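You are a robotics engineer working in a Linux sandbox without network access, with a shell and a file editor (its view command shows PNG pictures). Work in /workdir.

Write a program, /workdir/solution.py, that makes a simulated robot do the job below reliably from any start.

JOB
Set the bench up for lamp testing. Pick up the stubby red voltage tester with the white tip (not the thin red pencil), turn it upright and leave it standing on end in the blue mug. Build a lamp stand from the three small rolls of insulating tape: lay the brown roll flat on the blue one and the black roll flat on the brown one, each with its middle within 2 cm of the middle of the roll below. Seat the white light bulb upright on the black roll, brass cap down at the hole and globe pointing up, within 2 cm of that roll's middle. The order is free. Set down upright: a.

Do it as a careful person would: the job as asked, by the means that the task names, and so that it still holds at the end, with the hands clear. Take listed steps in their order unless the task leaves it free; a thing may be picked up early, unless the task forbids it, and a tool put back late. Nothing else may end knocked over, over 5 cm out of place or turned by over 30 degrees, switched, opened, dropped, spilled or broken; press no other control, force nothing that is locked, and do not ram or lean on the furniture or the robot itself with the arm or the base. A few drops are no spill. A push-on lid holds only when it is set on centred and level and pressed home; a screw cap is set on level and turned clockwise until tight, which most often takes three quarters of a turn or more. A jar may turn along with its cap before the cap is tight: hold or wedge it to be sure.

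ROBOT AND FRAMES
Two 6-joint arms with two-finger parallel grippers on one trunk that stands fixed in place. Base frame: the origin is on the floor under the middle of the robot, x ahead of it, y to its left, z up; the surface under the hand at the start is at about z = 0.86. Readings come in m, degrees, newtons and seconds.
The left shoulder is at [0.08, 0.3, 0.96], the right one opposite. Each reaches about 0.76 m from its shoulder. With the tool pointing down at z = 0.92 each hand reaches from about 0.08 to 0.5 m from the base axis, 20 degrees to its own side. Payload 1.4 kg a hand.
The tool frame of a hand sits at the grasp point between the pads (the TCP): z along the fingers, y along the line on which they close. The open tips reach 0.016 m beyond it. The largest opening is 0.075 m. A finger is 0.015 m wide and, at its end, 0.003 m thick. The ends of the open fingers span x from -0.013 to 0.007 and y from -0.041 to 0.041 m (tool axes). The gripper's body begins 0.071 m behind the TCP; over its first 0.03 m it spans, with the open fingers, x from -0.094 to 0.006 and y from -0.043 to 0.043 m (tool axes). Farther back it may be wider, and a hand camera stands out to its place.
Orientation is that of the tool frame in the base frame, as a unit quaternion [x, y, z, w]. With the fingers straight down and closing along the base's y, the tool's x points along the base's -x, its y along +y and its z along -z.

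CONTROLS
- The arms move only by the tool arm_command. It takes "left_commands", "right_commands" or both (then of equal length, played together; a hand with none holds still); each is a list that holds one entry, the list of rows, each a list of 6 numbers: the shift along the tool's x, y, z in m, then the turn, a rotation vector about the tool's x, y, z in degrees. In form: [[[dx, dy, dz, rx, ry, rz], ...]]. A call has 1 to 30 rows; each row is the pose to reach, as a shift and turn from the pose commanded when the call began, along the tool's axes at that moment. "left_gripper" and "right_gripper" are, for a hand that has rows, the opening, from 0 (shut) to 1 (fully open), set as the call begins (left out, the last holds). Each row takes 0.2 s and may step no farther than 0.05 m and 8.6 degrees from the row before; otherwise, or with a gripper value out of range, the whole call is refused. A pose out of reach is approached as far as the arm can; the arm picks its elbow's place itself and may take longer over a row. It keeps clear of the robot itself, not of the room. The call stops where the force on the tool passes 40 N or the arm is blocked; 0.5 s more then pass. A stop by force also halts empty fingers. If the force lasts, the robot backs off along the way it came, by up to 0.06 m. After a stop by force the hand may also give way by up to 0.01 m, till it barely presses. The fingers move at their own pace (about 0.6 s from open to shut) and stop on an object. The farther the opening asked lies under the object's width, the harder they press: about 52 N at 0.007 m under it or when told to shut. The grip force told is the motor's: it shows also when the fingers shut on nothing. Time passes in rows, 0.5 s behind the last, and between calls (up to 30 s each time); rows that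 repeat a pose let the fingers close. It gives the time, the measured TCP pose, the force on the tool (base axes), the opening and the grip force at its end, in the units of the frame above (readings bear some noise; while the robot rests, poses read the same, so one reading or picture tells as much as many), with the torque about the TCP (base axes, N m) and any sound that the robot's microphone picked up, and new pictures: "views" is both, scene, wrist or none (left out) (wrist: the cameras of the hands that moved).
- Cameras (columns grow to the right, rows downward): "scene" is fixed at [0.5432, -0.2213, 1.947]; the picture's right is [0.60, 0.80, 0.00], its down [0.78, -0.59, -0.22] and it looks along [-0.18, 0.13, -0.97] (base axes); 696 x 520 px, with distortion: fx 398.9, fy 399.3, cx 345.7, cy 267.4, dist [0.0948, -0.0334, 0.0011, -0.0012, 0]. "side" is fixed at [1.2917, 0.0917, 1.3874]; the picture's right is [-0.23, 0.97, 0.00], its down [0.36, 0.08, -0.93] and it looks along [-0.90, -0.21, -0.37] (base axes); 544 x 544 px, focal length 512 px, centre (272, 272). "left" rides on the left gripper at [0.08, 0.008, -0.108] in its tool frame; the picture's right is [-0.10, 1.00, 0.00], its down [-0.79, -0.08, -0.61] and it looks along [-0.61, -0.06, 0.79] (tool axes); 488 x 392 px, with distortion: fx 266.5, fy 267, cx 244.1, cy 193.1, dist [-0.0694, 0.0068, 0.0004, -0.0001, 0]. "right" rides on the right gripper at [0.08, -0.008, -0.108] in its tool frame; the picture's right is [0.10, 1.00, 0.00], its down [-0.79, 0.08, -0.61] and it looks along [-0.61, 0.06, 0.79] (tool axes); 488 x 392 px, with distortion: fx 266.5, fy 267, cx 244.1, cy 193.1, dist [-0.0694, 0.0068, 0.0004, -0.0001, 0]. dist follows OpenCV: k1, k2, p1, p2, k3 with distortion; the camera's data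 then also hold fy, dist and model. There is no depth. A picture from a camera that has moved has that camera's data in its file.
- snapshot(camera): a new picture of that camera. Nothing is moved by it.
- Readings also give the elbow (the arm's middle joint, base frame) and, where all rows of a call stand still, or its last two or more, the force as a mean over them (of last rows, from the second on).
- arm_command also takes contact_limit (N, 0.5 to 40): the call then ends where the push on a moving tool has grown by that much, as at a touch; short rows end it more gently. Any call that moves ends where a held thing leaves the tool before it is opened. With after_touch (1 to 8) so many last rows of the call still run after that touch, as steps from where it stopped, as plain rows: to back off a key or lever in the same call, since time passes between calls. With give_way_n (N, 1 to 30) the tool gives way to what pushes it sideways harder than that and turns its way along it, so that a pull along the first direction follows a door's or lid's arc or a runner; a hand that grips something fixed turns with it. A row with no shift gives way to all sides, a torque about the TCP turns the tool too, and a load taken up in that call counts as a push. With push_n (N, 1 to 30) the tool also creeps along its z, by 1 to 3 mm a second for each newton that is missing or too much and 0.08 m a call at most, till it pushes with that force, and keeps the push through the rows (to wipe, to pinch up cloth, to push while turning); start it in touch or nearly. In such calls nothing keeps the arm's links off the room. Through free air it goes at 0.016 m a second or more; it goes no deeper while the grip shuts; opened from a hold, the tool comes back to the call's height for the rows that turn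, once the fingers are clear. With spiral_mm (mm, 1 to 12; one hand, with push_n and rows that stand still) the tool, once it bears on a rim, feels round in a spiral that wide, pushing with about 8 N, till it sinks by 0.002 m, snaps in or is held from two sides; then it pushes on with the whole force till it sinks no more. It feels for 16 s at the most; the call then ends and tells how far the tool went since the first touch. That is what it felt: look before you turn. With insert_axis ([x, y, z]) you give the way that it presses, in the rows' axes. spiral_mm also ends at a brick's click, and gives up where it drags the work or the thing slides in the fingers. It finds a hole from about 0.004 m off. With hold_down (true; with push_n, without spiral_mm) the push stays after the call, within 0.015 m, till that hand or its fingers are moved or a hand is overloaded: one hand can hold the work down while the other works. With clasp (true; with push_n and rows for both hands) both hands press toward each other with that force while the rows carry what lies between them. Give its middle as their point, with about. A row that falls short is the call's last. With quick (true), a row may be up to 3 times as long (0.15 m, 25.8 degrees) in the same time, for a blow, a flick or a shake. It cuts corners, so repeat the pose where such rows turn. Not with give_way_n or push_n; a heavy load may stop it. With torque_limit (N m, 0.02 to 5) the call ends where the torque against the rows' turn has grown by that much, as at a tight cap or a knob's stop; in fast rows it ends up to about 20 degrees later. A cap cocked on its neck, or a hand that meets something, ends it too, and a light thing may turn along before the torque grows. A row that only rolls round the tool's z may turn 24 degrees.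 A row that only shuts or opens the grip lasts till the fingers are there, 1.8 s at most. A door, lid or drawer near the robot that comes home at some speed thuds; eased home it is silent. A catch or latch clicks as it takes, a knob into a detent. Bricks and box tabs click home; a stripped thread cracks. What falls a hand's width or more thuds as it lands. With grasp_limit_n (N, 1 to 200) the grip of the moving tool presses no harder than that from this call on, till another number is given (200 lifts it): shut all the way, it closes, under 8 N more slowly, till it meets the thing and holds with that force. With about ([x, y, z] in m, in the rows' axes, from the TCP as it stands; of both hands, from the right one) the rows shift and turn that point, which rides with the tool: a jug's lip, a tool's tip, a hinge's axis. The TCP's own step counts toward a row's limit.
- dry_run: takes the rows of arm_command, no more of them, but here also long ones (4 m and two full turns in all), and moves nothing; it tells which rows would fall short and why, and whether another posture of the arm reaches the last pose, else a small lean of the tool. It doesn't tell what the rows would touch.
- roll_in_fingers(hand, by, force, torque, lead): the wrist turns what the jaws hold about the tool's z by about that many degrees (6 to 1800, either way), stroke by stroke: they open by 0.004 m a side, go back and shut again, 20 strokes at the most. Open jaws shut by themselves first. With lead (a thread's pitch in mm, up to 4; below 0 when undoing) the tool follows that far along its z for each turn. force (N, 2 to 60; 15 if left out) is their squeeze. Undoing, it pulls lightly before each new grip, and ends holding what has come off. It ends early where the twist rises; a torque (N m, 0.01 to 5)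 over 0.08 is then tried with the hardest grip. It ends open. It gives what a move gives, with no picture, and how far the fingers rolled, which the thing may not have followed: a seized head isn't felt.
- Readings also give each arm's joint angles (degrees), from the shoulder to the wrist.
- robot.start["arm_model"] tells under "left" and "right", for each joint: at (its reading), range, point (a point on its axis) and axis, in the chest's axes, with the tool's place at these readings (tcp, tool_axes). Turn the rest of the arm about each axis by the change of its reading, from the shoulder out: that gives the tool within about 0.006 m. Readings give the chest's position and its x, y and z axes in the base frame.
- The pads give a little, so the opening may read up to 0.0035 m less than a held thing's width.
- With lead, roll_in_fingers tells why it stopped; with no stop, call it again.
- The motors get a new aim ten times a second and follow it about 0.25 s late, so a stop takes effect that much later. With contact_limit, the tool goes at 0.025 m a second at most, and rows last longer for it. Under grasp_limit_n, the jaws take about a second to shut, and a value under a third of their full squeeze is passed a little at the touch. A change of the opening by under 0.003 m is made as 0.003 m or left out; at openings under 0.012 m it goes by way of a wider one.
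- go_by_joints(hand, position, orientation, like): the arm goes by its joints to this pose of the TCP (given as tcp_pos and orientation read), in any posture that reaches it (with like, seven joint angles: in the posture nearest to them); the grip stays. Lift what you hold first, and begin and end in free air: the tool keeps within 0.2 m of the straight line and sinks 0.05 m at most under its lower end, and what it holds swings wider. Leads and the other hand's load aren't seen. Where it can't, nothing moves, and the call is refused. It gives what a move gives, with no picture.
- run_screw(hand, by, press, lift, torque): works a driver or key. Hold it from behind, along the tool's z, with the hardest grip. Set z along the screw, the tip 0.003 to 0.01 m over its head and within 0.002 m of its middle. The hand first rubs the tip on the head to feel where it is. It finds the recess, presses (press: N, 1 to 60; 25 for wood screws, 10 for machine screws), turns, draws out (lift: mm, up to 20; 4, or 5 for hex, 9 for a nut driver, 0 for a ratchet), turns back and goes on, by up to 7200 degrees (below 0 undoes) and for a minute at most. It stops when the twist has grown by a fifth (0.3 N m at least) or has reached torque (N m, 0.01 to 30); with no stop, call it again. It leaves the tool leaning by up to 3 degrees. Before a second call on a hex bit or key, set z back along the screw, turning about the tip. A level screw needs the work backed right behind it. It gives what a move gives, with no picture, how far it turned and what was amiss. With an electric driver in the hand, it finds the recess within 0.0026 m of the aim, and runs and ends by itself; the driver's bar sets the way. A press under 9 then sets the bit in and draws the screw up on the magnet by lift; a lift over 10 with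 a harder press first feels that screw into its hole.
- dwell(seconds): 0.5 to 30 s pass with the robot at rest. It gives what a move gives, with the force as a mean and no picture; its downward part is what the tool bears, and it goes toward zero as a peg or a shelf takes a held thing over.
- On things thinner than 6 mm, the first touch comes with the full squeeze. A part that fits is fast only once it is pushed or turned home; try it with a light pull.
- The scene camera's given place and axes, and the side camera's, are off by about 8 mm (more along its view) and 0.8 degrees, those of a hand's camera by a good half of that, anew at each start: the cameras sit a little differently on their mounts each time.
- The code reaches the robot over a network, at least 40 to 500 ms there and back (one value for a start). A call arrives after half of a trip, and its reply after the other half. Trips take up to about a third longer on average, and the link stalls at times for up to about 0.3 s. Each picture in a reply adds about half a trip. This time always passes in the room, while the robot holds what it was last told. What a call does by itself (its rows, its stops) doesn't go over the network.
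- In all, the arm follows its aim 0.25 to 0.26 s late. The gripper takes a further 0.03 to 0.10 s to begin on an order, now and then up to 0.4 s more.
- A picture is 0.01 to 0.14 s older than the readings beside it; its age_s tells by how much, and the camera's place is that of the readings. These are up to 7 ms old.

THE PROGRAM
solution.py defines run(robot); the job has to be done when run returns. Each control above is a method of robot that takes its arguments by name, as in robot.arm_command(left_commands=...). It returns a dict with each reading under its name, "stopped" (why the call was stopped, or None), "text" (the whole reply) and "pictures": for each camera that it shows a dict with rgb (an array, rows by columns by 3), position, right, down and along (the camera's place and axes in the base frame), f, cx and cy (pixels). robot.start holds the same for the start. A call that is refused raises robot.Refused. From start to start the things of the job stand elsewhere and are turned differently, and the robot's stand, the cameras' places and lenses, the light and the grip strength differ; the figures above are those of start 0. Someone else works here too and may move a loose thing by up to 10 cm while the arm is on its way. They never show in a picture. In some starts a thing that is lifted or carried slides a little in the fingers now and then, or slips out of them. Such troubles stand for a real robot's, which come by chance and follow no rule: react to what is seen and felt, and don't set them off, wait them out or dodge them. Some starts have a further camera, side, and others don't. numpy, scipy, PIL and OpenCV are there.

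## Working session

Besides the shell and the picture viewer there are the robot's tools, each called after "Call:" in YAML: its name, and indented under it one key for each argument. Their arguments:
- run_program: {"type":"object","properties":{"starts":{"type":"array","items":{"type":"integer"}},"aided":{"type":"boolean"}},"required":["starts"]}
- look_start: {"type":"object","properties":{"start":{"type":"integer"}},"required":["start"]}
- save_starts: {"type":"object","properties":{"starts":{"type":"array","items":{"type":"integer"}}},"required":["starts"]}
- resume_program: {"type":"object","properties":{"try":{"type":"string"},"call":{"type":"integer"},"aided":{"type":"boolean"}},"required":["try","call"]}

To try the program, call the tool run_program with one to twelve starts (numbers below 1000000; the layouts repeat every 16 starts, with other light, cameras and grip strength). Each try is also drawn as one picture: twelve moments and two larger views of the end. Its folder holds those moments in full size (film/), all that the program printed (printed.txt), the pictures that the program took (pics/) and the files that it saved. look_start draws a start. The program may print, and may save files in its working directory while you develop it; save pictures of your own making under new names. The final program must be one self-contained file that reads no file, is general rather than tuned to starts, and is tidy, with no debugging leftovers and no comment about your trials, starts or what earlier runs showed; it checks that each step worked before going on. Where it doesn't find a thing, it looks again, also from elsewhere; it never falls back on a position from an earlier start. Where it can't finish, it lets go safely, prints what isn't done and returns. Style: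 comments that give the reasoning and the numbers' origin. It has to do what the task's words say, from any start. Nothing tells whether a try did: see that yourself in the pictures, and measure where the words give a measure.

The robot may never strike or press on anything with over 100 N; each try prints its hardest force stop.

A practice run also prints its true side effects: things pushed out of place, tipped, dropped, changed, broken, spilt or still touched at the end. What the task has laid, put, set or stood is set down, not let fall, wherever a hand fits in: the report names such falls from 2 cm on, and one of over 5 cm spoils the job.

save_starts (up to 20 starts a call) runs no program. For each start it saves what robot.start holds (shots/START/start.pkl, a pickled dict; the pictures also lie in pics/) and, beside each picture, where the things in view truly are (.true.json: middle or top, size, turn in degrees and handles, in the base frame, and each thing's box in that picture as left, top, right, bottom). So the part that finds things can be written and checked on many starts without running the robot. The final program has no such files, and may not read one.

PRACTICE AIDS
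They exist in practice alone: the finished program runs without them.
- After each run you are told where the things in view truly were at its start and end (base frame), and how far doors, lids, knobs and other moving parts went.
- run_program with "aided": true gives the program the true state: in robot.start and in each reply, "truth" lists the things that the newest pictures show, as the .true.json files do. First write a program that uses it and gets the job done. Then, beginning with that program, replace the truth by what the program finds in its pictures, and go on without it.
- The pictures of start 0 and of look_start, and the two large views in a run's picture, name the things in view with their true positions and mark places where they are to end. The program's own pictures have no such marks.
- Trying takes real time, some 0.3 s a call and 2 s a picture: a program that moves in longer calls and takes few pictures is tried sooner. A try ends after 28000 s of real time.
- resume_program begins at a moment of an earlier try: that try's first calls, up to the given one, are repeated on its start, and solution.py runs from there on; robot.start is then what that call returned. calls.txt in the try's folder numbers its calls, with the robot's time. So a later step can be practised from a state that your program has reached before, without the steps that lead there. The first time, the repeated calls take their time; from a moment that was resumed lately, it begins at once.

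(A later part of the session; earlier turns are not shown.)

```bash
cd /workdir/dev; cat p2_see.py
```

```text
# ----------------------------------------------------------------------------- the things

def drum(*rings):
    """Corners of a convex body of revolution about z, from its (radius, height) rings."""
    a = np.linspace(0, 2 * np.pi, 36, endpoint=False)
    return np.vstack([np.c_[r * np.cos(a), r * np.sin(a), np.full(a.size, z)] for r, z in rings])


def beam(rounding, *cuts):
    """Corners of a convex body along z with rounded edges, from its (half x, half y, z) cuts."""
    ball = unit(np.array([v for v in itertools.product((-1, 0, 1), repeat=3) if any(v)], float))
    inner = np.array([[sx * (x - rounding), sy * (y - rounding), z + end * rounding]
                      for (x, y, z), end in zip(cuts, (1, -1)) for sx in (-1, 1) for sy in (-1, 1)])
    return (inner[:, None] + rounding * ball).reshape(-1, 3)


def ring(radius, height, size, count=12):
    """Balls (x, y, z, radius) round the z axis."""
    return np.c_[drum((radius, height))[::36 // count], np.full(count, size)]


def along_axis(*heights):
    return np.array([[0.0, 0.0, z] for z in heights])


def on_top(radius, height, colour):
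    """Marks on a circle that faces up."""
    return drum((radius, height))[::3], UP, colour


def on_wall(radius, height, colour):
    """Marks on a circle that faces outward."""
    return drum((radius, height))[::2], drum((1.0, 0.0))[::2], colour


@dataclass
class Shape:
    """A kind of thing. Its frame has z along its axis and the origin in its foot."""
    colour: str
    height: float
    parts: list                 # convex bodies that make up its outline, with their colours
    marks: list = ()            # points inside the outline, the way they face (None: any) and their colour
    details: list = ()          # small bodies on it, with their colours
    core: np.ndarray = None     # a thin bright circle on it
    balls: np.ndarray = None    # rows of (x, y, z, radius) that fill it, for keeping clear of it
    lying: tuple = None         # on its side: height of the origin, degrees that its axis rises
    tilt_error: float = 1.5     # degrees to which a hand's camera tells how it leans

    def corners(self):
        return np.vstack([corners for corners, _ in self.parts])


# Sizes in metres, measured by fitting these same shapes to pictures of the things.
ROLL_R, ROLL_H = 0.0336, 0.019
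MUG_R, MUG_H, MUG_FLOOR = 0.040, 0.095, 0.008
BULB_R, BULB_H, BULB_WAIST = 0.0292, 0.093, 0.067
TESTER_L, TESTER_BODY, TESTER_W, TESTER_H = 0.149, 0.119, 0.024, 0.020
SWITCH = beam(0.001, (0.0012, 0.0123, 0.031), (0.0012, 0.0123, 0.046)) @ about(2, 7) + [0.0155, 0.0, 0.0]
HANDLE = np.array([[0.040 + 0.031 * math.cos(a), 0.0, 0.054 + 0.029 * math.sin(a)]
                   for a in np.radians(np.arange(-60, 61, 30))])      # along the mug's x


def roll_shape(colour):
    return Shape(colour, ROLL_H, [(drum((ROLL_R, 0.0005), (ROLL_R, ROLL_H - 0.0005)), colour)],
                 marks=[on_top(0.026, ROLL_H, colour), on_top(0.008, ROLL_H, "hole"), on_wall(ROLL_R, ROLL_H / 2, colour)],
                 core=drum((0.0189, ROLL_H)), balls=ring(0.0245, ROLL_H / 2, ROLL_H / 2), tilt_error=0.5)


SHAPES = {
    "blue roll": roll_shape("blue"),
    "brown roll": roll_shape("brown"),
    "black roll": roll_shape("black"),
    "mug": Shape(
        "glazed", MUG_H, [(drum((0.0376, 0.0027), (MUG_R, MUG_H)), "glazed")],
        marks=[on_top(0.018, MUG_H, "mouth"), on_wall(0.039, 0.06, "blue")],
        balls=np.vstack([ring(0.026, 0.02, 0.016, 9), ring(0.026, 0.055, 0.016, 9), ring(0.033, 0.087, 0.008, 18),
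                         np.c_[HANDLE, np.full(len(HANDLE), 0.01)]])),
    "bulb": Shape(
        "white", BULB_H,
        [(drum((0.0215, 0.0), (0.0132, 0.016)), "brass"), (drum((0.0139, 0.016), (0.0168, 0.0257)), "white"),
         (drum((0.0168, 0.0257), (0.0273, 0.051), (BULB_R, BULB_WAIST), (0.0203, 0.0855), (0.0, BULB_H)), "white")],
        marks=[(drum((0.012, 0.05), (0.012, 0.065))[::6], None, "white")],
        balls=np.vstack([[0, 0, 0.064, BULB_R], [0, 0, 0.035, 0.02], ring(0.013, 0.008, 0.008, 6)]),
        lying=(0.0214, 6.6)),
    "tester": Shape(
        "red", TESTER_L,
        [(beam(0.006, (TESTER_H / 2, TESTER_W / 2, 0.0), (TESTER_H / 2, TESTER_W / 2, TESTER_BODY)), "red"),
         (beam(0.0, (0.0065, 0.0079, TESTER_BODY), (0.0009, 0.0017, TESTER_L)), "tip"),
         (np.vstack([SWITCH, SWITCH - [0.004, 0.0, 0.0]]), "switch")],
        marks=[(along_axis(0.008, 0.06, 0.068, 0.076, 0.112) + [0.008, 0.0, 0.0], None, "red"),
               (along_axis(0.135, 0.141), None, "tip"),
               (along_axis(0.036, 0.0385, 0.041) + [0.0167, 0.0, 0.0], np.array([1.0, 0.0, 0.0]), "switch"),
               (along_axis(-0.012, -0.02) + [0.01, 0.0, 0.0], np.array([0.6, 0.0, 0.8]), "not red")],
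        details=[(drum((0.0029, 0.0104)) @ about(1, -90) + [0.0, 0.0, 0.0863], "black"),
                 (drum((0.0050, 0.0104)) @ about(1, -90) + [0.0, 0.0, 0.1033], "black"), (SWITCH, "black")],
        balls=np.c_[along_axis(*np.linspace(0.011, 0.137, 9)), np.full(9, 0.011)],
        lying=(TESTER_H / 2, 0.0)),
}


def standing(x, y, z=TABLE):
    return Pose([x, y, z])


def lying(shape, x, y, head, spin=0):
    """A thing on its side with its middle over (x, y), its axis toward `head`, and its x upward
    or turned from there by `spin`."""
    height, rise = shape.lying
    R = about(2, head + 180) @ about(1, rise - 90)
    foot = np.array([x, y, 0.0]) - R[:, 2] * shape.height / 2
    return Pose([foot[0], foot[1], TABLE + height], R @ about(2, spin))


def middle(shape, pose):
    return pose.apply([0.0, 0.0, shape.height / 2])


def finger_parts(width):
    """The two fingers in the tool frame, each as a tip and a root, as the hand's camera shows
    them: wedges with a flat pad side that widen toward the gripper's body."""
    joint = [[-0.0265, 0, -0.01], [0.005, 0, -0.01], [0.005, 0.0072, -0.01]]
    tip = [[0.0045, 0, 0.016], [-0.0065, 0, 0.016], [-0.009, 0, 0.014], [0.0045, 0.0022, 0.016]] + joint
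    root = [[-0.066, 0, -0.066], [0.006, 0, -0.066], [0.006, 0.031, -0.066]] + joint
    return [(np.array(part) + [0, width / 2, 0]) * [1, side, 1] for part in (tip, root) for side in (-1, 1)]


GRIPPER_BODY = np.array([[x, y, z] for x in (-0.094, 0.008) for y in (-0.07, 0.07) for z in (-0.1, -0.062)])


# ----------------------------------------------------------------------------- pictures

def ramp(x, zero, one):
    return np.clip((x - zero) / (one - zero), 0.0, 1.0)


def sample(image, uv):
    """Bilinear samples at pixel positions uv (rows, columns, 2)."""
    return cv2.remap(image, uv.astype(np.float32), None, cv2.INTER_LINEAR, borderMode=cv2.BORDER_REPLICATE)


class Picture:
    """One camera picture, with the camera's pose and maps of how well each pixel fits a colour."""

    def __init__(self, data, pose=None, wood=None, shade=0.0):
        self.data = data
        self.pose = pose or Pose(data["position"], np.array([data["right"], data["down"], data["along"]]).T)
        self.f = np.array([data["f"], data.get("fy", data["f"])])
        self.centre = np.array([data["cx"], data["cy"]])
        self.dist = np.array(data.get("dist", np.zeros(5)), float)
        self.rgb = cv2.GaussianBlur(np.asarray(data["rgb"], np.float32), (0, 0), 0.6)
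        self.clear = np.zeros(self.rgb.shape[:2], np.float32)     # 0 where something blocks the view
        self.clear[1:-1, 1:-1] = 1
        self.wood, self.shade = self.bench_colour(wood), shade
        self.colours = self.colour_maps()

    def project(self, points):
        c = (np.asarray(points) - self.pose.p) @ self.pose.R
        x, y = (c[..., i] / np.maximum(c[..., 2], 0.01) for i in (0, 1))
        k1, k2, p1, p2, k3 = self.dist
        r2 = np.minimum(x * x + y * y, 1.8)       # the polynomial holds only inside the picture
        radial = 1 + r2 * (k1 + r2 * (k2 + r2 * k3))
        return self.centre + self.f * np.stack([x * radial + 2 * p1 * x * y + p2 * (r2 + 2 * x * x),
                                                y * radial + p1 * (r2 + 2 * y * y) + 2 * p2 * x * y], -1)

    def depth(self, point):
        return (point - self.pose.p) @ self.pose.R[:, 2]

    def pixels_per_metre(self, point):
        return self.f[0] / max(self.depth(point), 0.03)

    def pixels(self, uv):
        """Index of the nearest pixels. What lies outside falls on the border, which is never clear."""
        height, width = self.clear.shape
        return (np.clip(np.rint(uv[..., 1]), 0, height - 1).astype(int),
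                np.clip(np.rint(uv[..., 0]), 0, width - 1).astype(int))

    def block(self, corners):
        """Marks what a convex body covers."""
        corners = corners[self.depth(corners) > 0]
        if len(corners):
            hull = cv2.convexHull(np.rint(np.clip(self.project(corners), -2000, 2000)).astype(np.int32))
            cv2.fillConvexPoly(self.clear, hull, 0.0)
            cv2.polylines(self.clear, [hull], True, 0.0, 5)

    def bench_colour(self, fallback):
        """The bench's wood is the reference that takes out each camera's brightness and cast."""
        x, y = np.meshgrid(np.arange(0.46, 0.8, 0.005), np.arange(-0.5, 0.5, 0.005))
        points = np.c_[x.ravel(), y.ravel(), np.full(x.size, TABLE)]
        at = self.pixels(self.project(points[self.depth(points) > 0.05]))
        rgb = self.rgb[at][self.clear[at] > 0]
        r, g, b = rgb.T + 1
        rgb = rgb[(r > 0.95 * g) & (r < 1.5 * g) & (b < 0.85 * g) & (b > 0.45 * g) & (g > 70) & (r < 245)]
        if len(rgb) > 200:
            return np.median(rgb, axis=0)
        return fallback if fallback is not None else np.array([180.0, 152.0, 105.0])

    def colour_maps(self):
        """Log ratios against the wood, which shading leaves alone. `warm` is about 0.18 on the
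        brown roll and 0.65 on the tester; `cool` is 0.35 on anything grey, 1.2 on the blue things
        and -0.75 on brass; `light` is about -0.75 on the brown roll and -1.05 on the black one."""
        r, g, b = np.moveaxis(np.log((self.rgb + 0.04 * self.wood) / (1.04 * self.wood)), -1, 0)
        warm, cool, light = r - g, b - r, (r + g + b) / 3
        blue, red = ramp(cool, 0.6, 0.85), ramp(warm, 0.3, 0.45)
        glazed, tinged = ramp(cool, 0.1, 0.24), ramp(warm, 0.04, 0.11)
        wood = (1 - glazed) * ramp(warm, 0.2, 0.1) * ramp(light, -0.85, -0.55)
        maps = {"blue": blue, "red": red, "glazed": glazed, "wood": wood, "mouth": (1 - blue) * (1 - wood),
                "white": glazed * (1 - blue) * ramp(light, -0.3, -0.05),
                "tip": glazed * (1 - blue) * ramp(light + self.shade, -0.3, -0.05),
                "switch": (1 - red) * ramp(light, -0.2, -0.45), "not red": 1 - red,
                "brown": tinged * (1 - red) * ramp(light, -0.2, -0.45),
                "black": (1 - tinged) * (1 - blue) * ramp(light, -0.5, -0.8),
                "brass": ramp(b - g, -0.15, -0.4), "hole": ramp(light, -0.4, -0.7) * ramp(cool, 0.2, 0.05),
                "finger": ramp(light, -0.2, -0.55)}
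        return {name: m.astype(np.float32) for name, m in maps.items()}


def outline(picture, parts, pose, spacing):
    """Points on the outline of a union of convex parts: per part, its colour, their places
    in space, their pixels and their outward normals in the picture."""
    hulls = []
    for corners, _ in parts:
        points = pose.apply(corners)
        uv = picture.project(points)
        order = cv2.convexHull(uv.astype(np.float32), returnPoints=False).ravel()
        side = np.roll(uv[order], -1, 0) - uv[order]
        length = np.linalg.norm(side, axis=1) + 1e-9
        hulls.append((points[order], uv[order], np.c_[side[:, 1], -side[:, 0]] / length[:, None], length))
    found = []
    for i, (corners, _, normals, length) in enumerate(hulls):
        ends = np.cumsum(length)
        count = int(np.clip(ends[-1] / spacing, 10, 150))
        at = (np.arange(count) + 0.5) * ends[-1] / count
        k = np.searchsorted(ends, at)
        share = (1 - (ends[k] - at) / length[k])[:, None]
        points = corners[k] * (1 - share) + corners[(k + 1) % len(corners)] * share
        uv, keep = picture.project(points), np.ones(count, bool)
        for j, (_, other_uv, other_normals, _) in enumerate(hulls):
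            if j != i:
                beyond = ((uv + normals[k])[:, None] - other_uv) * other_normals
                keep &= beyond.sum(-1).max(1) > 0
        if keep.any():
            found.append((parts[i][1], points[keep], uv[keep], normals[k][keep]))
    return found


def loop_normals(uv):
    """Outward normals of a closed loop of pixels."""
    tangent = np.roll(uv, -1, 0) - np.roll(uv, 1, 0)
    normals = unit(np.c_[tangent[:, 1], -tangent[:, 0]] + 1e-9)
    return normals * np.sign(((uv - uv.mean(0)) * normals).sum())


def is_glancing(picture, shape, pose):
    """Seen from under 13 degrees, a roll's glossy top mirrors the room and shows no colour."""
    return shape.core is not None and abs(unit(pose.inverse().apply(picture.pose.p) - ROLL_H * UP)[2]) < 0.22


def colour_outline(picture, shape, pose, spacing):
    """Where a thing's colours end: at its outline, or at the foot and sides of a glancing roll."""
    if not is_glancing(picture, shape, pose):
        return outline(picture, shape.parts, pose, spacing)
    eye = pose.inverse().apply(picture.pose.p)
    half = math.degrees(math.acos(ROLL_R / max(math.hypot(*eye[:2]), 0.04)))
    arc = np.array([ROLL_R * level(heading(eye) + a) for a in np.linspace(-half, half, 20)])
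    side = along_axis(*np.linspace(0.0005, ROLL_H - 0.0005, 8))
    points = pose.apply(np.vstack([arc[0] + side[:0:-1], arc + side[0], arc[-1] + side[1:]]))
    uv = picture.project(points)
    return [(shape.colour, points[1:-1], uv[1:-1], loop_normals(uv)[1:-1])]


def match(picture, shape, pose, in_view, shifts=np.zeros((1, 2))):
    """How well the shape, moved by each pixel shift, fits the picture: 1 is perfect. Its colours
    have to be just inside the outline and on the marks, and not just outside, where wood is best.
    It scores less if under the share `in_view` of its outline can be seen."""
    scale = picture.pixels_per_metre(middle(shape, pose))
    gap, blue, wood = max(1.5, 0.0035 * scale), picture.colours["blue"], picture.colours["wood"]
    total, seen_total, count = 0.0, 0.0, 1e-6
    for colour, _, uv, normals in colour_outline(picture, shape, pose, 0.005 * scale):
        inner, outer = (picture.pixels((uv + side * gap * normals)[None] + shifts[:, None]) for side in (-1, 1))
        own, seen = picture.colours[colour], picture.clear[inner] * picture.clear[outer]
        ends = np.maximum(1 - own[outer], blue[inner] - blue[outer])      # the mug's blue against a white wall
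        edge = own[inner] * (0.6 * ends + 0.4 * wood[outer])
        total, seen_total, count = total + (seen * edge).sum(1), seen_total + seen.sum(1), count + len(uv)
    score = total / (0.85 * seen_total + 0.15 * count) * ramp(seen_total / count, in_view / 3, in_view)
    eye = pose.inverse().apply(picture.pose.p)
    for points, normals, colour in shape.marks:
        if normals is not None:
            points = points[(unit(eye - points) * normals).sum(1) > 0.45]     # not at a glancing angle
        if len(points):
            at = picture.pixels(picture.project(pose.apply(points))[None] + shifts[:, None])
            seen = picture.clear[at]
            share = ((seen * picture.colours[colour][at]).sum(1) + 0.3) / (seen.sum(1) + 0.4)
            score = score * (0.3 + 0.7 * share)
    return score


def peak(profiles, weights):
    """Sub-sample place and height of the best weighted local maximum in each row."""
    left, mid, right = profiles[:, :-2], profiles[:, 1:-1], profiles[:, 2:]
    value = mid * weights[:, 1:-1] * (mid >= left) * (mid >= right)
    k = value.argmax(1)
    a, b, c = (m[np.arange(len(k)), k] for m in (left, mid, right))
    return k + 1 + np.clip(0.5 * (a - c) / np.minimum(a - 2 * b + c, -1e-6), -0.5, 0.5), value.max(1)


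def find_edges(picture, shape, pose, reach):
    """Searches `reach` pixels across the outline and the core's circle for the true edges.
    Returns the model's points, normals, the edges' pixels and a weight for each."""
    steps = np.arange(-reach - 2.0, reach + 2.1, 0.5)
    near = np.exp(-0.5 * (steps / (reach + 0.5)) ** 2)
    rows = []
    lines = colour_outline(picture, shape, pose, 2.5) + outline(picture, shape.details, pose, 2.5)
    if shape.core is not None and not is_glancing(picture, shape, pose):
        points = pose.apply(shape.core)
        lines.append((None, points, picture.project(points), loop_normals(picture.project(points))))
    for colour, points, uv, normals in lines:
        across = uv[:, None] + steps[None, :, None] * normals[:, None]
        rgb = 0.7 * (sample(picture.rgb, across) / picture.wood) ** 1.5     # nearly linear light: unbiased edges
        if colour is None:
            red = rgb[..., 0]
            strength = red - 0.5 * (np.roll(red, 3, 1) + np.roll(red, -3, 1))
            likely = ramp(red - np.maximum(np.roll(red, 4, 1), np.roll(red, -4, 1)), -0.02, 0.04)
        else:
            strength = np.linalg.norm(np.roll(rgb, 1, 1) - np.roll(rgb, -1, 1), axis=-1)
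            inside = sample(picture.colours[colour], across)
            before, after = np.roll(inside, 4, 1), np.roll(inside, -4, 1)
            likely = before * (1.1 - after)
        likely[:, :4] = likely[:, -4:] = 0
        at, value = peak(strength, likely * near)
        edge = uv + (steps[0] + 0.5 * at)[:, None] * normals
        seen = picture.clear[picture.pixels(edge + 2 * normals)] * picture.clear[picture.pixels(edge - 2 * normals)]
        rows.append((points, normals, edge, seen * ramp(value, 0.01, 0.06)))
    return [np.concatenate(column) for column in zip(*rows)]


def refine(picture, shape, pose, slack):
    """Fits the pose to the picture's edges by robust least squares. `slack` gives how far it
    may stray: metres along the base's x, y, z and degrees about the shape's own x, y, z."""
    slack = np.r_[slack[:3], np.radians(slack[3:])]
    first, total = pose, np.zeros(6)
    reach = max(2.5, 0.007 * picture.pixels_per_metre(middle(shape, pose)))
    for share in (1.0, 0.7, 0.45, 0.3, 0.2, 0.1):
        width = max(2.0, reach * share)
        points, normals, edges, weight = find_edges(picture, shape, pose, math.ceil(width))
        pivot, uv = middle(shape, pose), picture.project(points)
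        slope = np.stack([((picture.project(points + 1e-5 * e) - uv) * normals).sum(1) / 1e-5 for e in np.eye(3)], 1)
        jacobian = np.c_[slope, np.cross(points - pivot, slope) @ first.R]
        miss, step = ((edges - uv) * normals).sum(1), np.zeros(6)
        for cut in (1.5, 0.8, 0.5, 0.4):
            # Neighbouring edge points err alike, so all of them count as about 25 of 0.5 px.
            w = weight * np.clip(1 - ((miss - jacobian @ step) / max(1.2, cut * width)) ** 2, 0, 1) ** 2
            w = w * min(1.0, 25 / max(weight.sum(), 1)) / 0.5 ** 2
            step = np.linalg.solve(jacobian.T @ (w[:, None] * jacobian) + np.diag(slack ** -2.0),
                                   jacobian.T @ (w * miss) - total / slack ** 2)
        total += step
        rotation = turn(first.R @ step[3:])
        pose = Pose(pivot + step[:3] + rotation @ (pose.p - pivot), rotation @ pose.R)
    return pose


def search(picture, shape, guesses, span, slack, expected=None, in_view=0.3):
    """Slides each guessed pose `span` metres either way across the picture, then fits the most
    promising few. Of fits that score alike it prefers the one nearest to the `expected` pose.
    Returns the best (pose, score), or (None, 0)."""
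    def merit(entry):
        pose, score = entry
        if expected is None:
            return score
        away = np.linalg.norm(middle(shape, pose) - middle(shape, expected)) / span
        return score * (1 - 0.2 * min(1.0, away + angle_between(pose.R[:, 2], expected.R[:, 2]) / 15))

    present = cv2.integral(picture.colours[shape.colour] * picture.clear)
    height, width = picture.clear.shape
    grid = np.arange(-span, span + 1e-6, 0.003)
    shifts = np.stack(np.meshgrid(grid, grid), -1).reshape(-1, 2)
    corners, ranked = shape.corners(), []
    for pose in guesses:
        centre = middle(shape, pose)
        if picture.depth(centre) < 0.06:
            continue
        scale, uv = picture.pixels_per_metre(centre), picture.project(pose.apply(corners))
        (x0, y0), (x1, y1) = np.clip([uv.min(0) - span * scale, uv.max(0) + span * scale], 0, [width, height]).astype(int)
        if present[y1, x1] - present[y0, x1] - present[y1, x0] + present[y0, x0] < (0.015 * scale) ** 2:
            continue
        scores = match(picture, shape, pose, in_view, shifts * scale)
        best = scores.argmax()
        ranked.append((pose.shifted(picture.pose.R[:, :2] @ shifts[best]), scores[best]))
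    fits = [refine(picture, shape, pose, slack) for pose, score in sorted(ranked, key=merit)[-3:] if score > 0.15]
    return max(((pose, match(picture, shape, pose, in_view)[0]) for pose in fits), key=merit, default=(None, 0.0))


# ----------------------------------------------------------------------------- the hands' cameras

def nominal_mount(name):
    """The camera in its hand's tool frame, as described; the left is the right's mirror image."""
    side = 1.0 if name == "right" else -1.0
    along = unit(np.array([-0.6088, 0.0594 * side, 0.7911]))
    right = np.array([0.0975 * side, 0.9952, 0.0])
    right = unit(right - along * (right @ along))
    return Pose([0.08, -0.008 * side, -0.108], np.array([right, np.cross(along, right), along]).T)


def measure_mount(name, pictures, width):
    """The camera sits several millimetres off its described place, more than a roll leaves
    between the open fingers. Its true place follows from where it sees the fingertips.
    The pixelwise maximum of several pictures gives the dark fingers a bright background."""
    mount = nominal_mount(name)
    rgb = np.max([p["rgb"] for p in pictures], axis=0)
    picture = Picture({**pictures[0], "rgb": rgb}, mount)
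    picture.wood = np.percentile(rgb[120:200, 140:350].reshape(-1, 3), 60, axis=0)
    picture.colours = picture.colour_maps()
    parts = finger_parts(width)
    tips = Shape("finger", 0.0, [(part, "finger") for part in parts[:2]])
    picture.clear[int(picture.project([-0.02, 0.0, 0.0])[1]):] = 0
    guesses = [Pose(d * mount.R[:, 2]) for d in np.arange(-0.02, 0.021, 0.005)]
    pose, score = search(picture, tips, guesses, 0.015, [0.02, 0.02, 0.02, 0.01, 0.01, 0.3])
    return (pose.inverse() @ mount, score) if pose else (mount, 0.0)
```

```bash
cd /workdir; grep -v "settle" runs/012_start31/log.txt | cut -c1-210 | head -70; cat runs/012_start31/printed.txt; ls runs/012_start31
```

```text
[0 0]       TRUTH voltage [0.464, 0.185, 0.87] yaw -20.0 tilt 0 [0.86, 0.88]
[0 0]       TRUTH mug [0.497, 0.068, 0.907] yaw -169.0 tilt 0 [0.86, 0.955]
[0 0]       TRUTH roll of [0.392, -0.196, 0.869] yaw 74.0 tilt 0 [0.86, 0.879]
[0 0]       TRUTH roll of [0.655, -0.153, 0.869] yaw 76.0 tilt 0 [0.86, 0.879]
[0 0]       TRUTH roll of [0.448, -0.031, 0.869] yaw 5.0 tilt 0 [0.86, 0.879]
[0 0]       TRUTH lamp ma [0.566, -0.21, 0.906] yaw -93.0 tilt 0 [0.86, 0.953]
[4 11] mounts (array([1.6, 5.2, 6. ]), 0.68) (array([-1.7,  2.2, -7.9]), 0.71)
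[5 11] survey None ['blu', 'bro', 'bla', 'mug', 'bul', 'tes']  WIDE-blu:0.98 WIDE-bro:0.95 WIDE-bla:0.93 WIDE-mug:0.84 WIDE-bul:0.92 WIDE-tes:0.80 blu[ 658.1 -144.8  860. ] bro[ 399.3 -188.6  860. ] bla[453.3 -
[5 11] plan tester ('left', 'cost 6.1', array([24.9, -1.7,  3.7]), 'stop', (array([429. , 266.8, 870. ]), 60))
[5 11] ===== tester 
[6 30]   travel left [406.8 204.3 996.2] [24.9 -1.8  3.9] spare 127 miss [1.4 0.2 2.5]
[7 30] survey 0.14 ['blu', 'bro', 'bla', 'mug', 'bul']  blu:0.98 bro:0.96 bla:0.93 gla:0.78 whi:0.92 red:0.54 WIDE-tes:0.38
[8 32] look tester moved 2.0 at [398.5 215.  870. ] rel [ 63.8  -1.2 104.2] shift [ 4.2  4.1 -2.2] twist [ 1.9 -1.   0.2] scores  tes:0.81 bla:0.62 mug:0.85
[8 32] plan tester ('left', 'cost 6.1', array([24.9, -2.2,  4.7]), 'stop', (array([428.1, 268.5, 870. ]), 60))
[9 43]   travel left [463.8 190.2 906.2] [24.9 -2.4  5.1] spare 130 miss [ 0.9 -1.4 -0.6]
[11 45] look tester moved 0.3 at [398.3 214.1 870. ] rel [76.9  0.6  5.9] shift [ 2.1  2.6 -0.8] twist [ 2.1 -1.2  0.7] scores  tes:0.68 bla:0.50 mug:0.68
[12 46]   grip 0.04 -> 40.0 N 0.0 F [-1.7, -0.9, 0.0]
[15 50] look tester moved 0.4 at [398.5 214.  870. ] rel [ 87.5  -0.3 -14.4] shift [ 1.8  3.5 -0.4] twist [ 2.  -1.2  0.6] scores  tes:0.52 bla:0.48 mug:0.68
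[19 54] look tester moved 0.4 at [398.7 214.1 870. ] rel [ 93.7  -0.3 -33.8] shift [ 1.9  4.1 -0.5] twist [ 2.1 -1.2  0.5] scores  tes:0.46 bla:0.29 mug:0.63
[20 56]   grip 0.0 -> 23.1 N 45.5 F [1.7, 0.3, 0.5]
[21 58]       TRUTH voltage [0.462, 0.186, 0.895] yaw -20.0 tilt 0 [0.885, 0.906]
[22 59] hold tester True pad in thing [  4.1   0.2 103.2] lean 115.0 side 0.0 w 23.1
[23 59] survey 0.14 ['blu', 'bro', 'bla', 'mug', 'bul']  blu:0.98 bro:0.96 bla:0.95 gla:0.68 whi:0.92
[24 63]       TRUTH voltage [0.426, 0.262, 0.892] yaw 59.0 tilt 0 [0.882, 0.903]
[24 63]   travel left [440.5 289.5 898.7] [ 12.5  21.8 -59.1] spare 134 miss [-0.8  0.1 -1.3]
[25 64] hold tester True pad in thing [  4.1   0.3 103.3] lean 115.1 side 0.0 w 23.1
[26 66]       TRUTH voltage [0.426, 0.262, 0.883] yaw 59.0 tilt 0 [0.873, 0.893]
[27 66]       TRUTH voltage [0.423, 0.262, 0.879] yaw 59.0 tilt 1 [0.869, 0.889]
[29 69]       TRUTH voltage [0.426, 0.262, 0.87] yaw 60.0 tilt 0 [0.86, 0.88]
[29 69]   release tester foot [391.4 202.5 869.3] F [0.4, 0.5, 3.5]
[30 70]   grip 0.048100000000000004 -> 48.2 N 0.1 F [0.4, 0.9, 0.8]
[31 72] plan tester ('left', 'cost 2.1', array([ -2.4,  -4.4, -61.1]), 'stop', None)
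[31 72] ===== tester 
[32 76]   grip 0.075 -> 75.0 N 0.1 F [-0.4, 0.6, -1.5]
[33 78]   travel left [ 395.7  235.9 1001. ] [ 12.8  -4.5 -64.4] spare 110 miss [-0.1 -0.4  0.1]
[34 78] survey 0.14 ['blu', 'bro', 'bla', 'mug', 'bul']  blu:0.98 bro:0.96 bla:0.93 gla:0.78 whi:0.92 red:0.42 WIDE-tes:0.10
[35 83] look tester moved 0.3 at [391.6 202.2 870. ] rel [ 32.9  11.5 129.3] shift [ 1.6  3.4 -2.8] twist [ 2.4 -0.1  0.4] scores  tes:0.87 bla:0.00 mug:0.75
[35 83] plan tester ('left', 'cost 2.0', array([ -2.4,  -4.4, -61.2]), 'stop', None)
[36 87]   travel left [430.7 269.6 911. ] [ -2.1  -4.5 -64.5] spare 89 miss [ 2.6  1.2 -1.5]
[39 89] look tester moved 0.1 at [392.1 201.9 870. ] rel [72.7  0.1 47. ] shift [ 2.   3.1 -2.8] twist [ 2.8 -0.3  0.4] scores  tes:0.67 bla:0.00 mug:0.00
[40 92]   grip 0.04 -> 40.3 N 0.2 F [-1.2, -0.5, -0.4]
[44 96] look tester moved 0.6 at [392.5 202.3 870. ] rel [84.9 -0.6 33.1] shift [ 1.2  2.  -2.3] twist [ 3.  -0.4  0.4] scores  tes:0.66 bla:0.00 mug:0.00
[47 99] look tester moved 0.6 at [392.2 201.8 870. ] rel [100.3  -0.6  19.3] shift [ 1.4  3.  -1.5] twist [ 3.1 -0.3  0.4] scores  tes:0.60 bla:0.00 mug:0.00
[48 101]   grip 0.0 -> 23.3 N 44.2 F [0.0, -0.3, 0.0]
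[49 103]       TRUTH voltage [0.426, 0.262, 0.898] yaw 60.0 tilt 0 [0.888, 0.908]
[50 104] hold tester True pad in thing [  4.    0.3 103.5] lean 85.7 side 0.1 w 23.3
[51 104] survey 0.14 ['blu', 'bro', 'bla', 'mug', 'bul']  blu:0.98 bro:0.96 bla:0.94 gla:0.78 whi:0.92
[52 108]       TRUTH voltage [0.457, 0.173, 1.026] yaw -13.0 tilt 63 [0.955, 1.098]
[52 108]   travel left [ 467.5  173.9 1058.5] [48.7  6.  -1.1] spare 127 miss [ 2.9 -0.2  0.8]
[53 109] hold tester True pad in thing [  5.6   0.2 104.9] lean 78.3 side -0.5 w 23.1
[53 109] look mug moved 0.2 at [519.8  74.8 860. ] rel [100.6 -93.4 187.9] shift [3.6 2.4 4.8] twist [2.4 0.4 0.5] scores  mug:0.84 bla:0.00
[54 112]       TRUTH voltage [0.522, 0.068, 1.051] yaw 3.0 tilt 85 [0.975, 1.127]
[54 112]   travel left [ 522.4   73.7 1090.9] [71.2  5.7 -2.4] spare 145 miss [ 1.8 -0.3  2.7]
[56 114] hold tester True pad in thing [  5.9   0.1 104.9] lean 78.1 side -0.4 w 23.1
[57 114] survey 0.14 ['blu', 'bro', 'bla', 'bul']  blu:0.98 bro:0.95 bla:0.93 gla:0.55 WIDE-mug:0.19 whi:0.92
[58 115]       TRUTH voltage [0.521, 0.064, 1.044] yaw -6.0 tilt 85 [0.968, 1.12]
[59 119]       TRUTH voltage [0.521, 0.065, 0.948] yaw -4.0 tilt 85 [0.872, 1.024]
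[60 120] look mug moved 0.0 at [519.8  74.8 860. ] rel [124.9   1.4  44.1] shift [3.6 2.4 4.8] twist [2.4 0.4 0.5] scores  mug:0.36
[61 121]       TRUTH voltage [0.524, 0.063, 0.943] yaw 1.0 tilt 86 [0.867, 1.019]
[62 122]       TRUTH voltage [0.528, 0.061, 0.943] yaw 26.0 tilt 89 [0.867, 1.018]
[63 124]       TRUTH voltage [0.53, 0.06, 0.942] yaw 43.0 tilt 89 [0.867, 1.018]
[63 124] TROUBLE something is in the way of the tester
[64 127]       TRUTH voltage [0.526, 0.061, 1.037] yaw 17.0 tilt 88 [0.961, 1.113]
[65 132]       TRUTH voltage [0.439, 0.232, 1.016] yaw 47.0 tilt 20 [0.987, 1.046]
[65 132] TROUBLE a move was refused: row 1 steps farther than a row can; nothing moved
[67 135]       TRUTH voltage [0.421, 0.255, 0.871] yaw 60.0 tilt 1 [0.86, 0.883]
[67 135]   travel left [443.8 292.2 902.1] [ -5.7 -10.5 -61.3] spare 67 miss [ 1.5 -0.6 17.9]
[68 136]       TRUTH voltage [0.42, 0.253, 0.87] yaw 60.0 tilt 1 [0.86, 0.88]
[69 138]       TRUTH voltage [0.423, 0.254, 0.872] yaw 60.0 tilt 1 [0.861, 0.883]
[71 141]       TRUTH voltage [0.422, 0.252, 0.87] yaw 60.0 tilt 1 [0.86, 0.88]
While trying to stand the voltage tester in the mug: something is in the way of the tester.
While clearing up: a move was refused: row 1 steps farther than a row can; nothing moved.
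While trying to lay the brown roll on the blue one: the brown roll slipped out of the fingers.
While trying to lay the brown roll on the blue one: the brown roll slipped out of the fingers.
The bench is set up for lamp testing.
calls.txt
dbg0.jpg
dbg1.jpg
dbg2.jpg
dbg3.jpg
film
film.png
log.txt
pics
printed.txt
shots.pkl
solution.py
```

```bash
cd /workdir; grep -v "settle" runs/012_start18/log.txt | cut -c1-190 | head -130; cat runs/012_start18/printed.txt
```

```text
[0 0]       TRUTH voltage [0.654, 0.32, 0.87] yaw 105.0 tilt 0 [0.86, 0.88]
[0 0]       TRUTH mug [0.566, 0.107, 0.907] yaw 153.0 tilt 0 [0.86, 0.955]
[0 0]       TRUTH roll of [0.594, -0.223, 0.869] yaw -50.0 tilt 0 [0.86, 0.879]
[0 0]       TRUTH roll of [0.62, -0.027, 0.869] yaw -26.0 tilt 0 [0.86, 0.879]
[0 0]       TRUTH roll of [0.481, -0.144, 0.869] yaw -8.0 tilt 0 [0.86, 0.879]
[0 0]       TRUTH lamp ma [0.772, -0.28, 0.906] yaw -3.0 tilt 0 [0.86, 0.953]
[4 12] mounts (array([-7.3,  2.4,  3.5]), 0.76) (array([ 0.5, -0.2,  2.9]), 0.71)
[5 12] survey None ['blu', 'bro', 'bla', 'mug', 'bul', 'tes']  WIDE-blu:0.97 WIDE-bro:0.93 WIDE-bla:0.89 WIDE-mug:0.85 WIDE-bul:0.84 WIDE-tes:0.81 blu[609.4 -21.5 860. ] bro[ 586.8 -216.5  8
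[5 12] plan tester ('left', 'cost 5.3', array([  23.4,  -33.8, -120.1]), 'stop', None)
[5 12] ===== tester 
[7 34]   travel left [ 586.4  368.2 1006. ] [  22.2  -34.5 -118. ] spare 16 miss [ 1.4  1.3 -2.3]
[8 34] survey 0.14 ['blu', 'bro', 'bla', 'mug', 'bul', 'tes']  blu:0.96 bro:0.94 bla:0.89 gla:0.84 whi:0.84 red:0.80
[9 35] look tester moved 0.4 at [655.2 252.  870. ] rel [ 27.3   3.1 208.2] shift [-17.1   8.1   7.8] twist [ 2.1 -1.2 -0.1] scores  tes:0.83 mug:0.00
[9 35] plan tester ('left', 'cost 7.9', array([  25.7,  -33.1, -116.1]), 'stop', None)
[10 44]   travel left [615.6 371.8 918. ] [  24.6  -33.9 -114.1] spare 14 miss [ 1.3 -0.2 -2.8]
[12 46] look tester moved 0.2 at [655.5 252.  870. ] rel [ 67.2  26.7 117. ] shift [-18.3   8.8   7.8] twist [ 2.  -1.4 -0.2] scores  tes:0.70 mug:0.00
[13 47]   grip 0.06548870022441788 -> 65.0 N 0.0 F [-4.7, -2.2, 0.4]
[15 50] look tester moved 0.1 at [656.  252.1 870. ] rel [65.1 28.8 97.9] shift [-18.7   8.6   6.9] twist [ 1.9 -1.5 -0.1] scores  tes:0.71 mug:0.00
[21 58] look tester moved 0.3 at [655.5 251.8 870. ] rel [66.2 35.5 84.6] shift [-18.4   9.2   8.4] twist [ 1.9 -1.6 -0.3] scores  tes:0.69 mug:0.00
[27 64] look tester moved 0.3 at [655.  251.4 870. ] rel [66.2 37.4 82.9] shift [-18.1   9.5   8.6] twist [ 1.8 -1.6 -0.4] scores  tes:0.70 mug:0.00
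[33 71] look tester moved 0.1 at [655.1 251.4 870. ] rel [64.6 34.6 82. ] shift [-18.2   9.5   8.4] twist [ 1.8 -1.6 -0.4] scores  tes:0.70 mug:0.00
[39 77] look tester moved 0.1 at [655.4 251.5 870. ] rel [64.6 34.9 81.6] shift [-18.3   9.5   8.6] twist [ 1.8 -1.6 -0.3] scores  tes:0.70 blu:0.00 mug:0.00
[45 84] look tester moved 1.2 at [655.2 252.6 870. ] rel [58.  30.5 82.9] shift [-18.2   8.1   8.5] twist [ 1.8 -1.6 -0.4] scores  tes:0.80 mug:0.00
[51 91] look tester moved 1.0 at [655.6 253.7 870. ] rel [57.1 30.3 83.8] shift [-18.2   6.9   8.1] twist [ 1.8 -1.6 -0.4] scores  tes:0.81 mug:0.00
[51 91] TROUBLE the fingers do not get round the tester
[52 92]   grip 0.075 -> 74.8 N 0.1 F [-4.3, -2.4, 7.1]
[55 103]   travel left [ 186.9  571.9 1020. ] [15.  0. -0.] spare 117 miss [-0.2  0.4 -2. ]
[56 103] survey None ['blu', 'bro', 'bla', 'mug', 'bul', 'tes']  blu:0.95 bro:0.94 bla:0.89 gla:0.83 whi:0.84 red:0.79 blu[609.4 -21.5 860. ] bro[ 586.8 -216.5  860. ] bla[ 473.3 -139.6  860
[56 103] plan tester ('left', 'cost 8.0', array([  25.8,  -33.1, -116.2]), 'stop', None)
[56 103] ===== tester 
[58 119]   travel left [ 555.9  365.5 1008. ] [  24.7  -33.9 -114.2] spare 36 miss [ 2.   0.3 -0.3]
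[59 119] survey 0.14 ['blu', 'bro', 'bla', 'mug', 'bul', 'tes']  blu:0.96 bro:0.94 bla:0.89 gla:0.83 whi:0.84 red:0.78
[60 120] look tester moved 1.0 at [656.3 252.8 870. ] rel [ 24.1 -11.3 203.2] shift [-18.6   8.1   6.2] twist [ 1.9 -1.7  0.6] scores  tes:0.89 mug:0.00
[60 120] plan tester ('left', 'cost 8.7', array([  29. ,  -37.2, -118.5]), 'stop', None)
[61 130]   travel left [612.8 377.6 913.6] [  27.4  -38.4 -115.8] spare 14 miss [ 2.6 -0.3 -2.3]
[64 133] look tester moved 0.3 at [656.9 252.8 870. ] rel [ 65.4  27.9 123.5] shift [-19.8   8.5   6.9] twist [ 1.8 -1.8  0.4] scores  tes:0.72 mug:0.00
[65 135]   grip 0.06548870022441788 -> 65.8 N 0.0 F [-2.1, -0.8, 0.8]
[68 138] look tester moved 0.4 at [656.6 252.5 870. ] rel [ 62.9  30.9 103.8] shift [-19.4   9.2   6.6] twist [ 1.7 -1.7  0.3] scores  tes:0.72 mug:0.00
[72 142] look tester moved 0.2 at [656.8 252.4 870. ] rel [ 61.8  30.4 104.5] shift [-19.6   9.2   7.3] twist [ 1.7 -1.7  0.3] scores  tes:0.72 mug:0.00
[76 154] STOPPED stopped in row 14 (left hand): the arm was blocked (hand on something outside); the commanded pose is now the measured one | 
[76 154] TROUBLE the left arm was stopped: stopped in row 14 (left hand): the arm was blocked (hand on something outside); the commanded pose is now the measured one
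[77 155]   grip 0.075 -> 75.0 N 0.0 F [3.6, 2.2, 3.4]
[80 166]   travel left [ 186.9  571.9 1020. ] [15.  0. -0.] spare 117 miss [-2.8 -5.7 16.1]
[81 166] survey None ['blu', 'bro', 'bla', 'mug', 'bul', 'tes']  blu:0.96 bro:0.92 bla:0.89 gla:0.84 whi:0.83 red:0.79 blu[609.4 -21.5 860. ] bro[ 586.8 -216.5  860. ] bla[ 473.3 -139.6  860
[81 166] plan tester ('left', 'cost 8.0', array([  26.3,  -32.7, -117.1]), 'stop', None)
[81 166] ===== tester 
[83 181]   travel left [ 555.6  363.9 1008. ] [  25.2  -33.5 -115.1] spare 36 miss [0.9 1.5 8.1]
[84 181] survey 0.14 ['blu', 'bro', 'bla', 'mug', 'bul', 'tes']  blu:0.95 bro:0.94 bla:0.89 gla:0.84 whi:0.84 red:0.78
[85 182] look tester moved 0.4 at [655.1 252.3 870. ] rel [ 25.7  -7.9 195.4] shift [-19.1   8.9   7.3] twist [ 1.9 -1.8  0.2] scores  tes:0.88 mug:0.00
[85 182] plan tester ('left', 'cost 10.6', array([ 35.3, -38. ,  41. ]), 'stop', None)
[86 196]   travel left [608.3 380.9 902.4] [ 33.7 -39.4  43.7] spare 21 miss [-4.9 -3.   6.1]
[89 200] look tester moved 0.1 at [654.5 252.1 870. ] rel [-62.6 -55.  119.6] shift [-23.1  14.7   4.2] twist [ 0.2 -4.8  0.1] scores  tes:0.69 mug:0.52
[91 202] look tester moved 1.0 at [655.3 253.3 870. ] rel [-55.4 -49.   96.4] shift [-22.1  12.6   3.9] twist [ 0.  -4.7  0.3] scores  tes:0.50 mug:0.49
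[95 207] look tester moved 0.0 at [655.3 253.3 870. ] rel [-59.6 -50.6  75.7] shift [-22.1  12.6   3.9] twist [ 0.  -4.7  0.3] scores  tes:0.32
[96 209]       TRUTH voltage [0.671, 0.32, 0.873] yaw 135.0 tilt 0 [0.863, 0.884]
[96 209]   grip 0.0 -> 23.5 N 49.9 F [-3.8, -1.4, -0.7]
[97 211]       TRUTH voltage [0.667, 0.319, 0.899] yaw 135.0 tilt 5 [0.886, 0.913]
[98 211] hold tester False pad in thing [  6.   -0.  101.7] lean 41.3 side -0.0 w 23.5
[99 211] survey 0.14 ['blu', 'bro', 'bla', 'mug', 'bul']  blu:0.96 bro:0.94 bla:0.89 gla:0.83 whi:0.84
[99 211] TROUBLE the tester cannot be set down as it is held
[100 213]       TRUTH voltage [0.663, 0.317, 0.912] yaw 134.0 tilt 7 [0.899, 0.926]
[101 214]       TRUTH voltage [0.668, 0.316, 0.895] yaw 134.0 tilt 5 [0.882, 0.908]
[101 214]   travel left [625.3 356.9 898.8] [ 40.  -36.6  41.6] spare 21 miss [3.2 1.9 1.9]
[102 216]       TRUTH voltage [0.668, 0.317, 0.882] yaw 134.0 tilt 2 [0.872, 0.893]
[103 217]       TRUTH voltage [0.672, 0.318, 0.882] yaw 134.0 tilt 2 [0.871, 0.893]
[104 218]       TRUTH voltage [0.674, 0.32, 0.877] yaw 134.0 tilt 3 [0.867, 0.888]
[105 220]       TRUTH voltage [0.675, 0.32, 0.875] yaw 134.0 tilt 3 [0.864, 0.885]
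[105 220]   release tester foot [701.7 280.  873.3] F [4.2, 1.3, 0.7]
[106 221]       TRUTH voltage [0.677, 0.322, 0.87] yaw 133.0 tilt 0 [0.86, 0.88]
[106 221]   grip 0.0485 -> 48.4 N 0.0 F [3.0, 0.6, 0.4]
[108 230]   travel left [ 186.9  571.9 1020. ] [15.  0. -0.] spare 106 miss [-2.2 -3.  15.6]
[109 230] update tester [10.8 -5.8 -0.8]
[109 230] survey None ['blu', 'bro', 'bla', 'mug', 'bul', 'tes']  blu:0.97 bro:0.93 bla:0.88 gla:0.84 whi:0.84 red:0.82 blu[609.4 -21.5 860. ] bro[ 586.8 -216.5  860. ] bla[ 473.3 -139.6  86
[109 230] plan tester ('left', 'cost 9.1', array([ 38.9, -24.6,  27.3]), 'stop', (array([540.7, 327.4, 870. ]), 120))
[109 230] ===== tester 
[110 240]   grip 0.075 -> 75.0 N 0.1 F [1.6, 2.2, 0.2]
[111 245]   travel left [574.2 400.6 994.3] [ 38.3 -25.8  28.9] spare 20 miss [0.6 0.6 6. ]
[112 245] survey 0.14 ['blu', 'bro', 'bla', 'mug', 'bul', 'tes']  blu:0.96 bro:0.94 bla:0.89 gla:0.83 whi:0.84 red:0.81
[113 246] look tester moved 0.3 at [710.3 271.5 870. ] rel [-42.4 -54.4 212.9] shift [-23.6  12.7   5.7] twist [ 0.1 -4.   0.1] scores  tes:0.78
[113 246] plan tester ('left', 'cost 9.4', array([ 37.9, -26.3,  29.6]), 'stop', (array([541.1, 327.4, 870. ]), 120))
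[114 256]       TRUTH voltage [0.636, 0.278, 0.87] yaw 146.0 tilt 0 [0.86, 0.88]
[114 256]   travel left [612.1 369.1 904.3] [ 37.2 -27.5  31.3] spare 24 miss [-2.6 -4.1  6.6]
[117 259] look tester moved None at [710.3 271.5 870. ] rel [-73.4 -26.1 116.9] shift [-23.6  12.7   5.7] twist [ 0.1 -4.   0.1] scores  tes:0.00
[117 259] TROUBLE the tester has moved
[118 265]   travel left [ 186.9  571.9 1020. ] [15.  0. -0.] spare 109 miss [-2.9 -5.1 16.6]
[119 265] update tester [-26.  -25.7  -5.7]
[119 265] survey None ['blu', 'bro', 'bla', 'mug', 'bul', 'tes']  blu:0.96 bro:0.94 bla:0.88 gla:0.84 whi:0.84 red:0.00 WIDE-tes:0.80 blu[609.4 -21.5 860. ] bro[ 586.8 -216.5  860. ] bla[ 47
[119 265] plan tester ('left', 'cost 6.1', array([  20.6,  -35.1, -123.2]), 'stop', None)
[119 265] ===== tester 
[121 296]   travel left [ 525.8  318.2 1003.4] [  19.3  -35.8 -120.9] spare 38 miss [ 0.7 -0.8 12.2]
[122 296] survey 0.14 ['blu', 'bro', 'bla', 'mug', 'bul', 'tes']  blu:0.96 bro:0.93 bla:0.88 gla:0.83 whi:0.84 red:0.80
[123 297] look tester moved 0.3 at [681.8 240.8 870. ] rel [ 33.1 -99.  179.3] shift [-17.6  10.    5.5] twist [ 1.6 -1.7 -0. ] scores  tes:0.84 mug:0.09
[123 297] plan tester ('left', 'cost 5.9', array([  19.3,  -35.8, -120.9]), 'stop', None)
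[124 306]   travel left [586.8 321.9 913.4] [  17.8  -36.4 -118.4] spare 20 miss [-2.2 -5.4  7.1]
[130 312] look tester moved 0.2 at [682.3 241.7 870. ] rel [ 58.4 -51.1 103.5] shift [-17.3   9.6   2.7] twist [ 1.1 -1.7  0.5] scores  tes:0.87 blu:0.00 mug:0.00
[132 315] look tester moved 0.1 at [682.2 241.5 870. ] rel [ 54.3 -51.   92.1] shift [-17.3   9.7   4.2] twist [ 1.1 -1.6  0.5] scores  tes:0.86 blu:0.00 mug:0.00
[138 323] look tester moved 0.1 at [682.  241.4 870. ] rel [ 53.3 -48.2  77.1] shift [-17.1   9.4   6.6] twist [ 1.3 -1.5  0.4] scores  tes:0.77 blu:0.00 mug:0.00
[144 330] look tester moved 0.1 at [682.1 241.3 870. ] rel [ 49.2 -47.9  81.9] shift [-17.1   9.5   7.2] twist [ 1.3 -1.4  0.4] scores  tes:0.80 blu:0.00 mug:0.00
[150 336] look tester moved 0.0 at [682.1 241.3 870. ] rel [ 48.9 -47.8  82.3] shift [-17.1   9.6   7.2] twist [ 1.3 -1.4  0.4] scores  tes:0.79 blu:0.00 mug:0.00
[156 342] look tester moved 0.0 at [682.1 241.4 870. ] rel [ 48.8 -47.8  82.4] shift [-17.1   9.5   7.3] twist [ 1.3 -1.3  0.4] scores  tes:0.78 blu:0.00 mug:0.00
[162 349] look tester moved 0.2 at [682.  241.3 870. ] rel [ 48.  -46.5  84.2] shift [-17.    9.6   7.5] twist [ 1.3 -1.3  0.4] scores  tes:0.80 blu:0.00 mug:0.00
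[168 355] look tester moved 0.1 at [682.1 241.2 870. ] rel [ 46.8 -46.5  85.6] shift [-17.1   9.7   7.7] twist [ 1.4 -1.3  0.4] scores  tes:0.81 blu:0.00 mug:0.00
[168 355] TROUBLE the fingers do not get round the tester
[170 364]   travel left [ 186.9  571.9 1020. ] [15.  0. -0.] spare 119 miss [-1.8 -4.3 16. ]
[171 364] survey None ['blu', 'bro', 'bla', 'mug', 'bul', 'tes']  blu:0.96 bro:0.94 bla:0.88 gla:0.84 whi:0.83 red:0.80 blu[609.4 -21.5 860. ] bro[ 586.8 -216.5  860. ] bla[ 473.3 -139.6  86
[171 364] plan tester ('left', 'cost 5.7', array([  16.6,  -31.3, -119.9]), 'stop', None)
[171 364] ===== tester 
[173 381]   travel left [ 529.3  313.6 1006.9] [  15.8  -31.7 -118.3] spare 37 miss [ 1.6 -1.3 11.4]
[174 381] survey 0.14 ['blu', 'bro', 'bla', 'mug', 'bul', 'tes']  blu:0.96 bro:0.94 bla:0.88 gla:0.83 whi:0.84 red:0.80
[175 382] look tester moved 0.2 at [681.7 241.  870. ] rel [  36.3 -102.9  180.5] shift [-16.8   9.7   6.3] twist [ 1.5 -1.3  0.4] scores  tes:0.82 mug:0.00
[175 382] plan tester ('left', 'cost 5.7', array([  16.5,  -31.3, -119.6]), 'stop', None)
[176 391]   travel left [589.2 315.6 916.9] [  15.6  -31.7 -117.9] spare 16 miss [-1.6 -2.8  8.8]
[180 396] look tester moved 0.1 at [682.  241.5 870. ] rel [ 65.  -51.8  95.3] shift [-16.6   9.2   3.8] twist [ 1.4 -1.2  0.6] scores  tes:0.85 blu:0.00 mug:0.00
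[182 398] look tester moved 0.2 at [682.  241.4 870. ] rel [ 60.2 -51.1  88.9] shift [-16.7   9.5   4.6] twist [ 1.3 -1.2  0.6] scores  tes:0.81 blu:0.00 mug:0.00
[185 402] look tester moved 0.1 at [682.  241.1 870. ] rel [ 67.5 -52.   64. ] shift [-16.8   9.5   5.4] twist [ 1.3 -1.1  0.6] scores  tes:0.71 blu:0.00 mug:0.00
[186 404]       TRUTH voltage [0.627, 0.262, 0.871] yaw 114.0 tilt 5 [0.86, 0.882]
[186 404]   grip 0.0 -> 23.5 N 49.9 F [5.6, 2.6, 0.4]
[187 406]       TRUTH voltage [0.623, 0.264, 0.893] yaw 114.0 tilt 7 [0.88, 0.906]
[188 406] hold tester True pad in thing [  4.5   0.2 109.8] lean 54.5 side -1.4 w 23.5
[189 406] survey 0.14 ['blu', 'bro', 'bla', 'mug', 'bul']  blu:0.96 bro:0.94 bla:0.89 gla:0.85 whi:0.83
[190 412]       TRUTH voltage [0.522, 0.224, 1.012] yaw -8.0 tilt 71 [0.938, 1.086]
[190 412]   travel left [ 516.2  235.4 1065.6] [31.5  0.3 -1.8] spare 17 miss [ 5.5  2.1 14. ]
[191 413] hold tester True pad in thing [  5.9   0.1 110. ] lean 55.5 side -1.5 w 23.5
[191 413] look mug moved 0.6 at [569.6 102.9 860. ] rel [  53.3 -118.5  199.6] shift [-11.8   1.6  10.9] twist [ 1.  -1.9  0.8] scores  mug:0.85
[192 416]       TRUTH voltage [0.555, 0.102, 1.032] yaw 154.0 tilt 100 [0.956, 1.108]
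[192 416]   travel left [ 543.8  112.5 1095.4] [62.5  0.2 -1.8] spare 88 miss [ 8.4  1.6 22.8]
[194 420]       TRUTH voltage [0.563, 0.101, 1.051] yaw 155.0 tilt 100 [0.975, 1.126]
[195 421] hold tester False pad in thing [  5.9   0.1 110. ] lean 55.5 side -1.5 w 23.0
[196 421] survey 0.14 ['blu', 'bro', 'bla', 'mug', 'bul']  blu:0.96 bro:0.94 bla:0.89 gla:0.77 whi:0.84
[198 426]       TRUTH voltage [0.567, 0.104, 0.958] yaw 154.0 tilt 100 [0.882, 1.033]
While trying to stand the voltage tester in the mug: the fingers do not get round the tester.
While trying to stand the voltage tester in the mug: the left arm was stopped: stopped in row 14 (left hand): the arm was blocked (hand on something outside); the commanded pose is now the measured one.
While trying to stand the voltage tester in the mug: the tester cannot be set down as it is held.
While trying to stand the voltage tester in the mug: the tester has moved.
While trying to stand the voltage tester in the mug: the fingers do not get round the tester.
The bench is set up for lamp testing.
```

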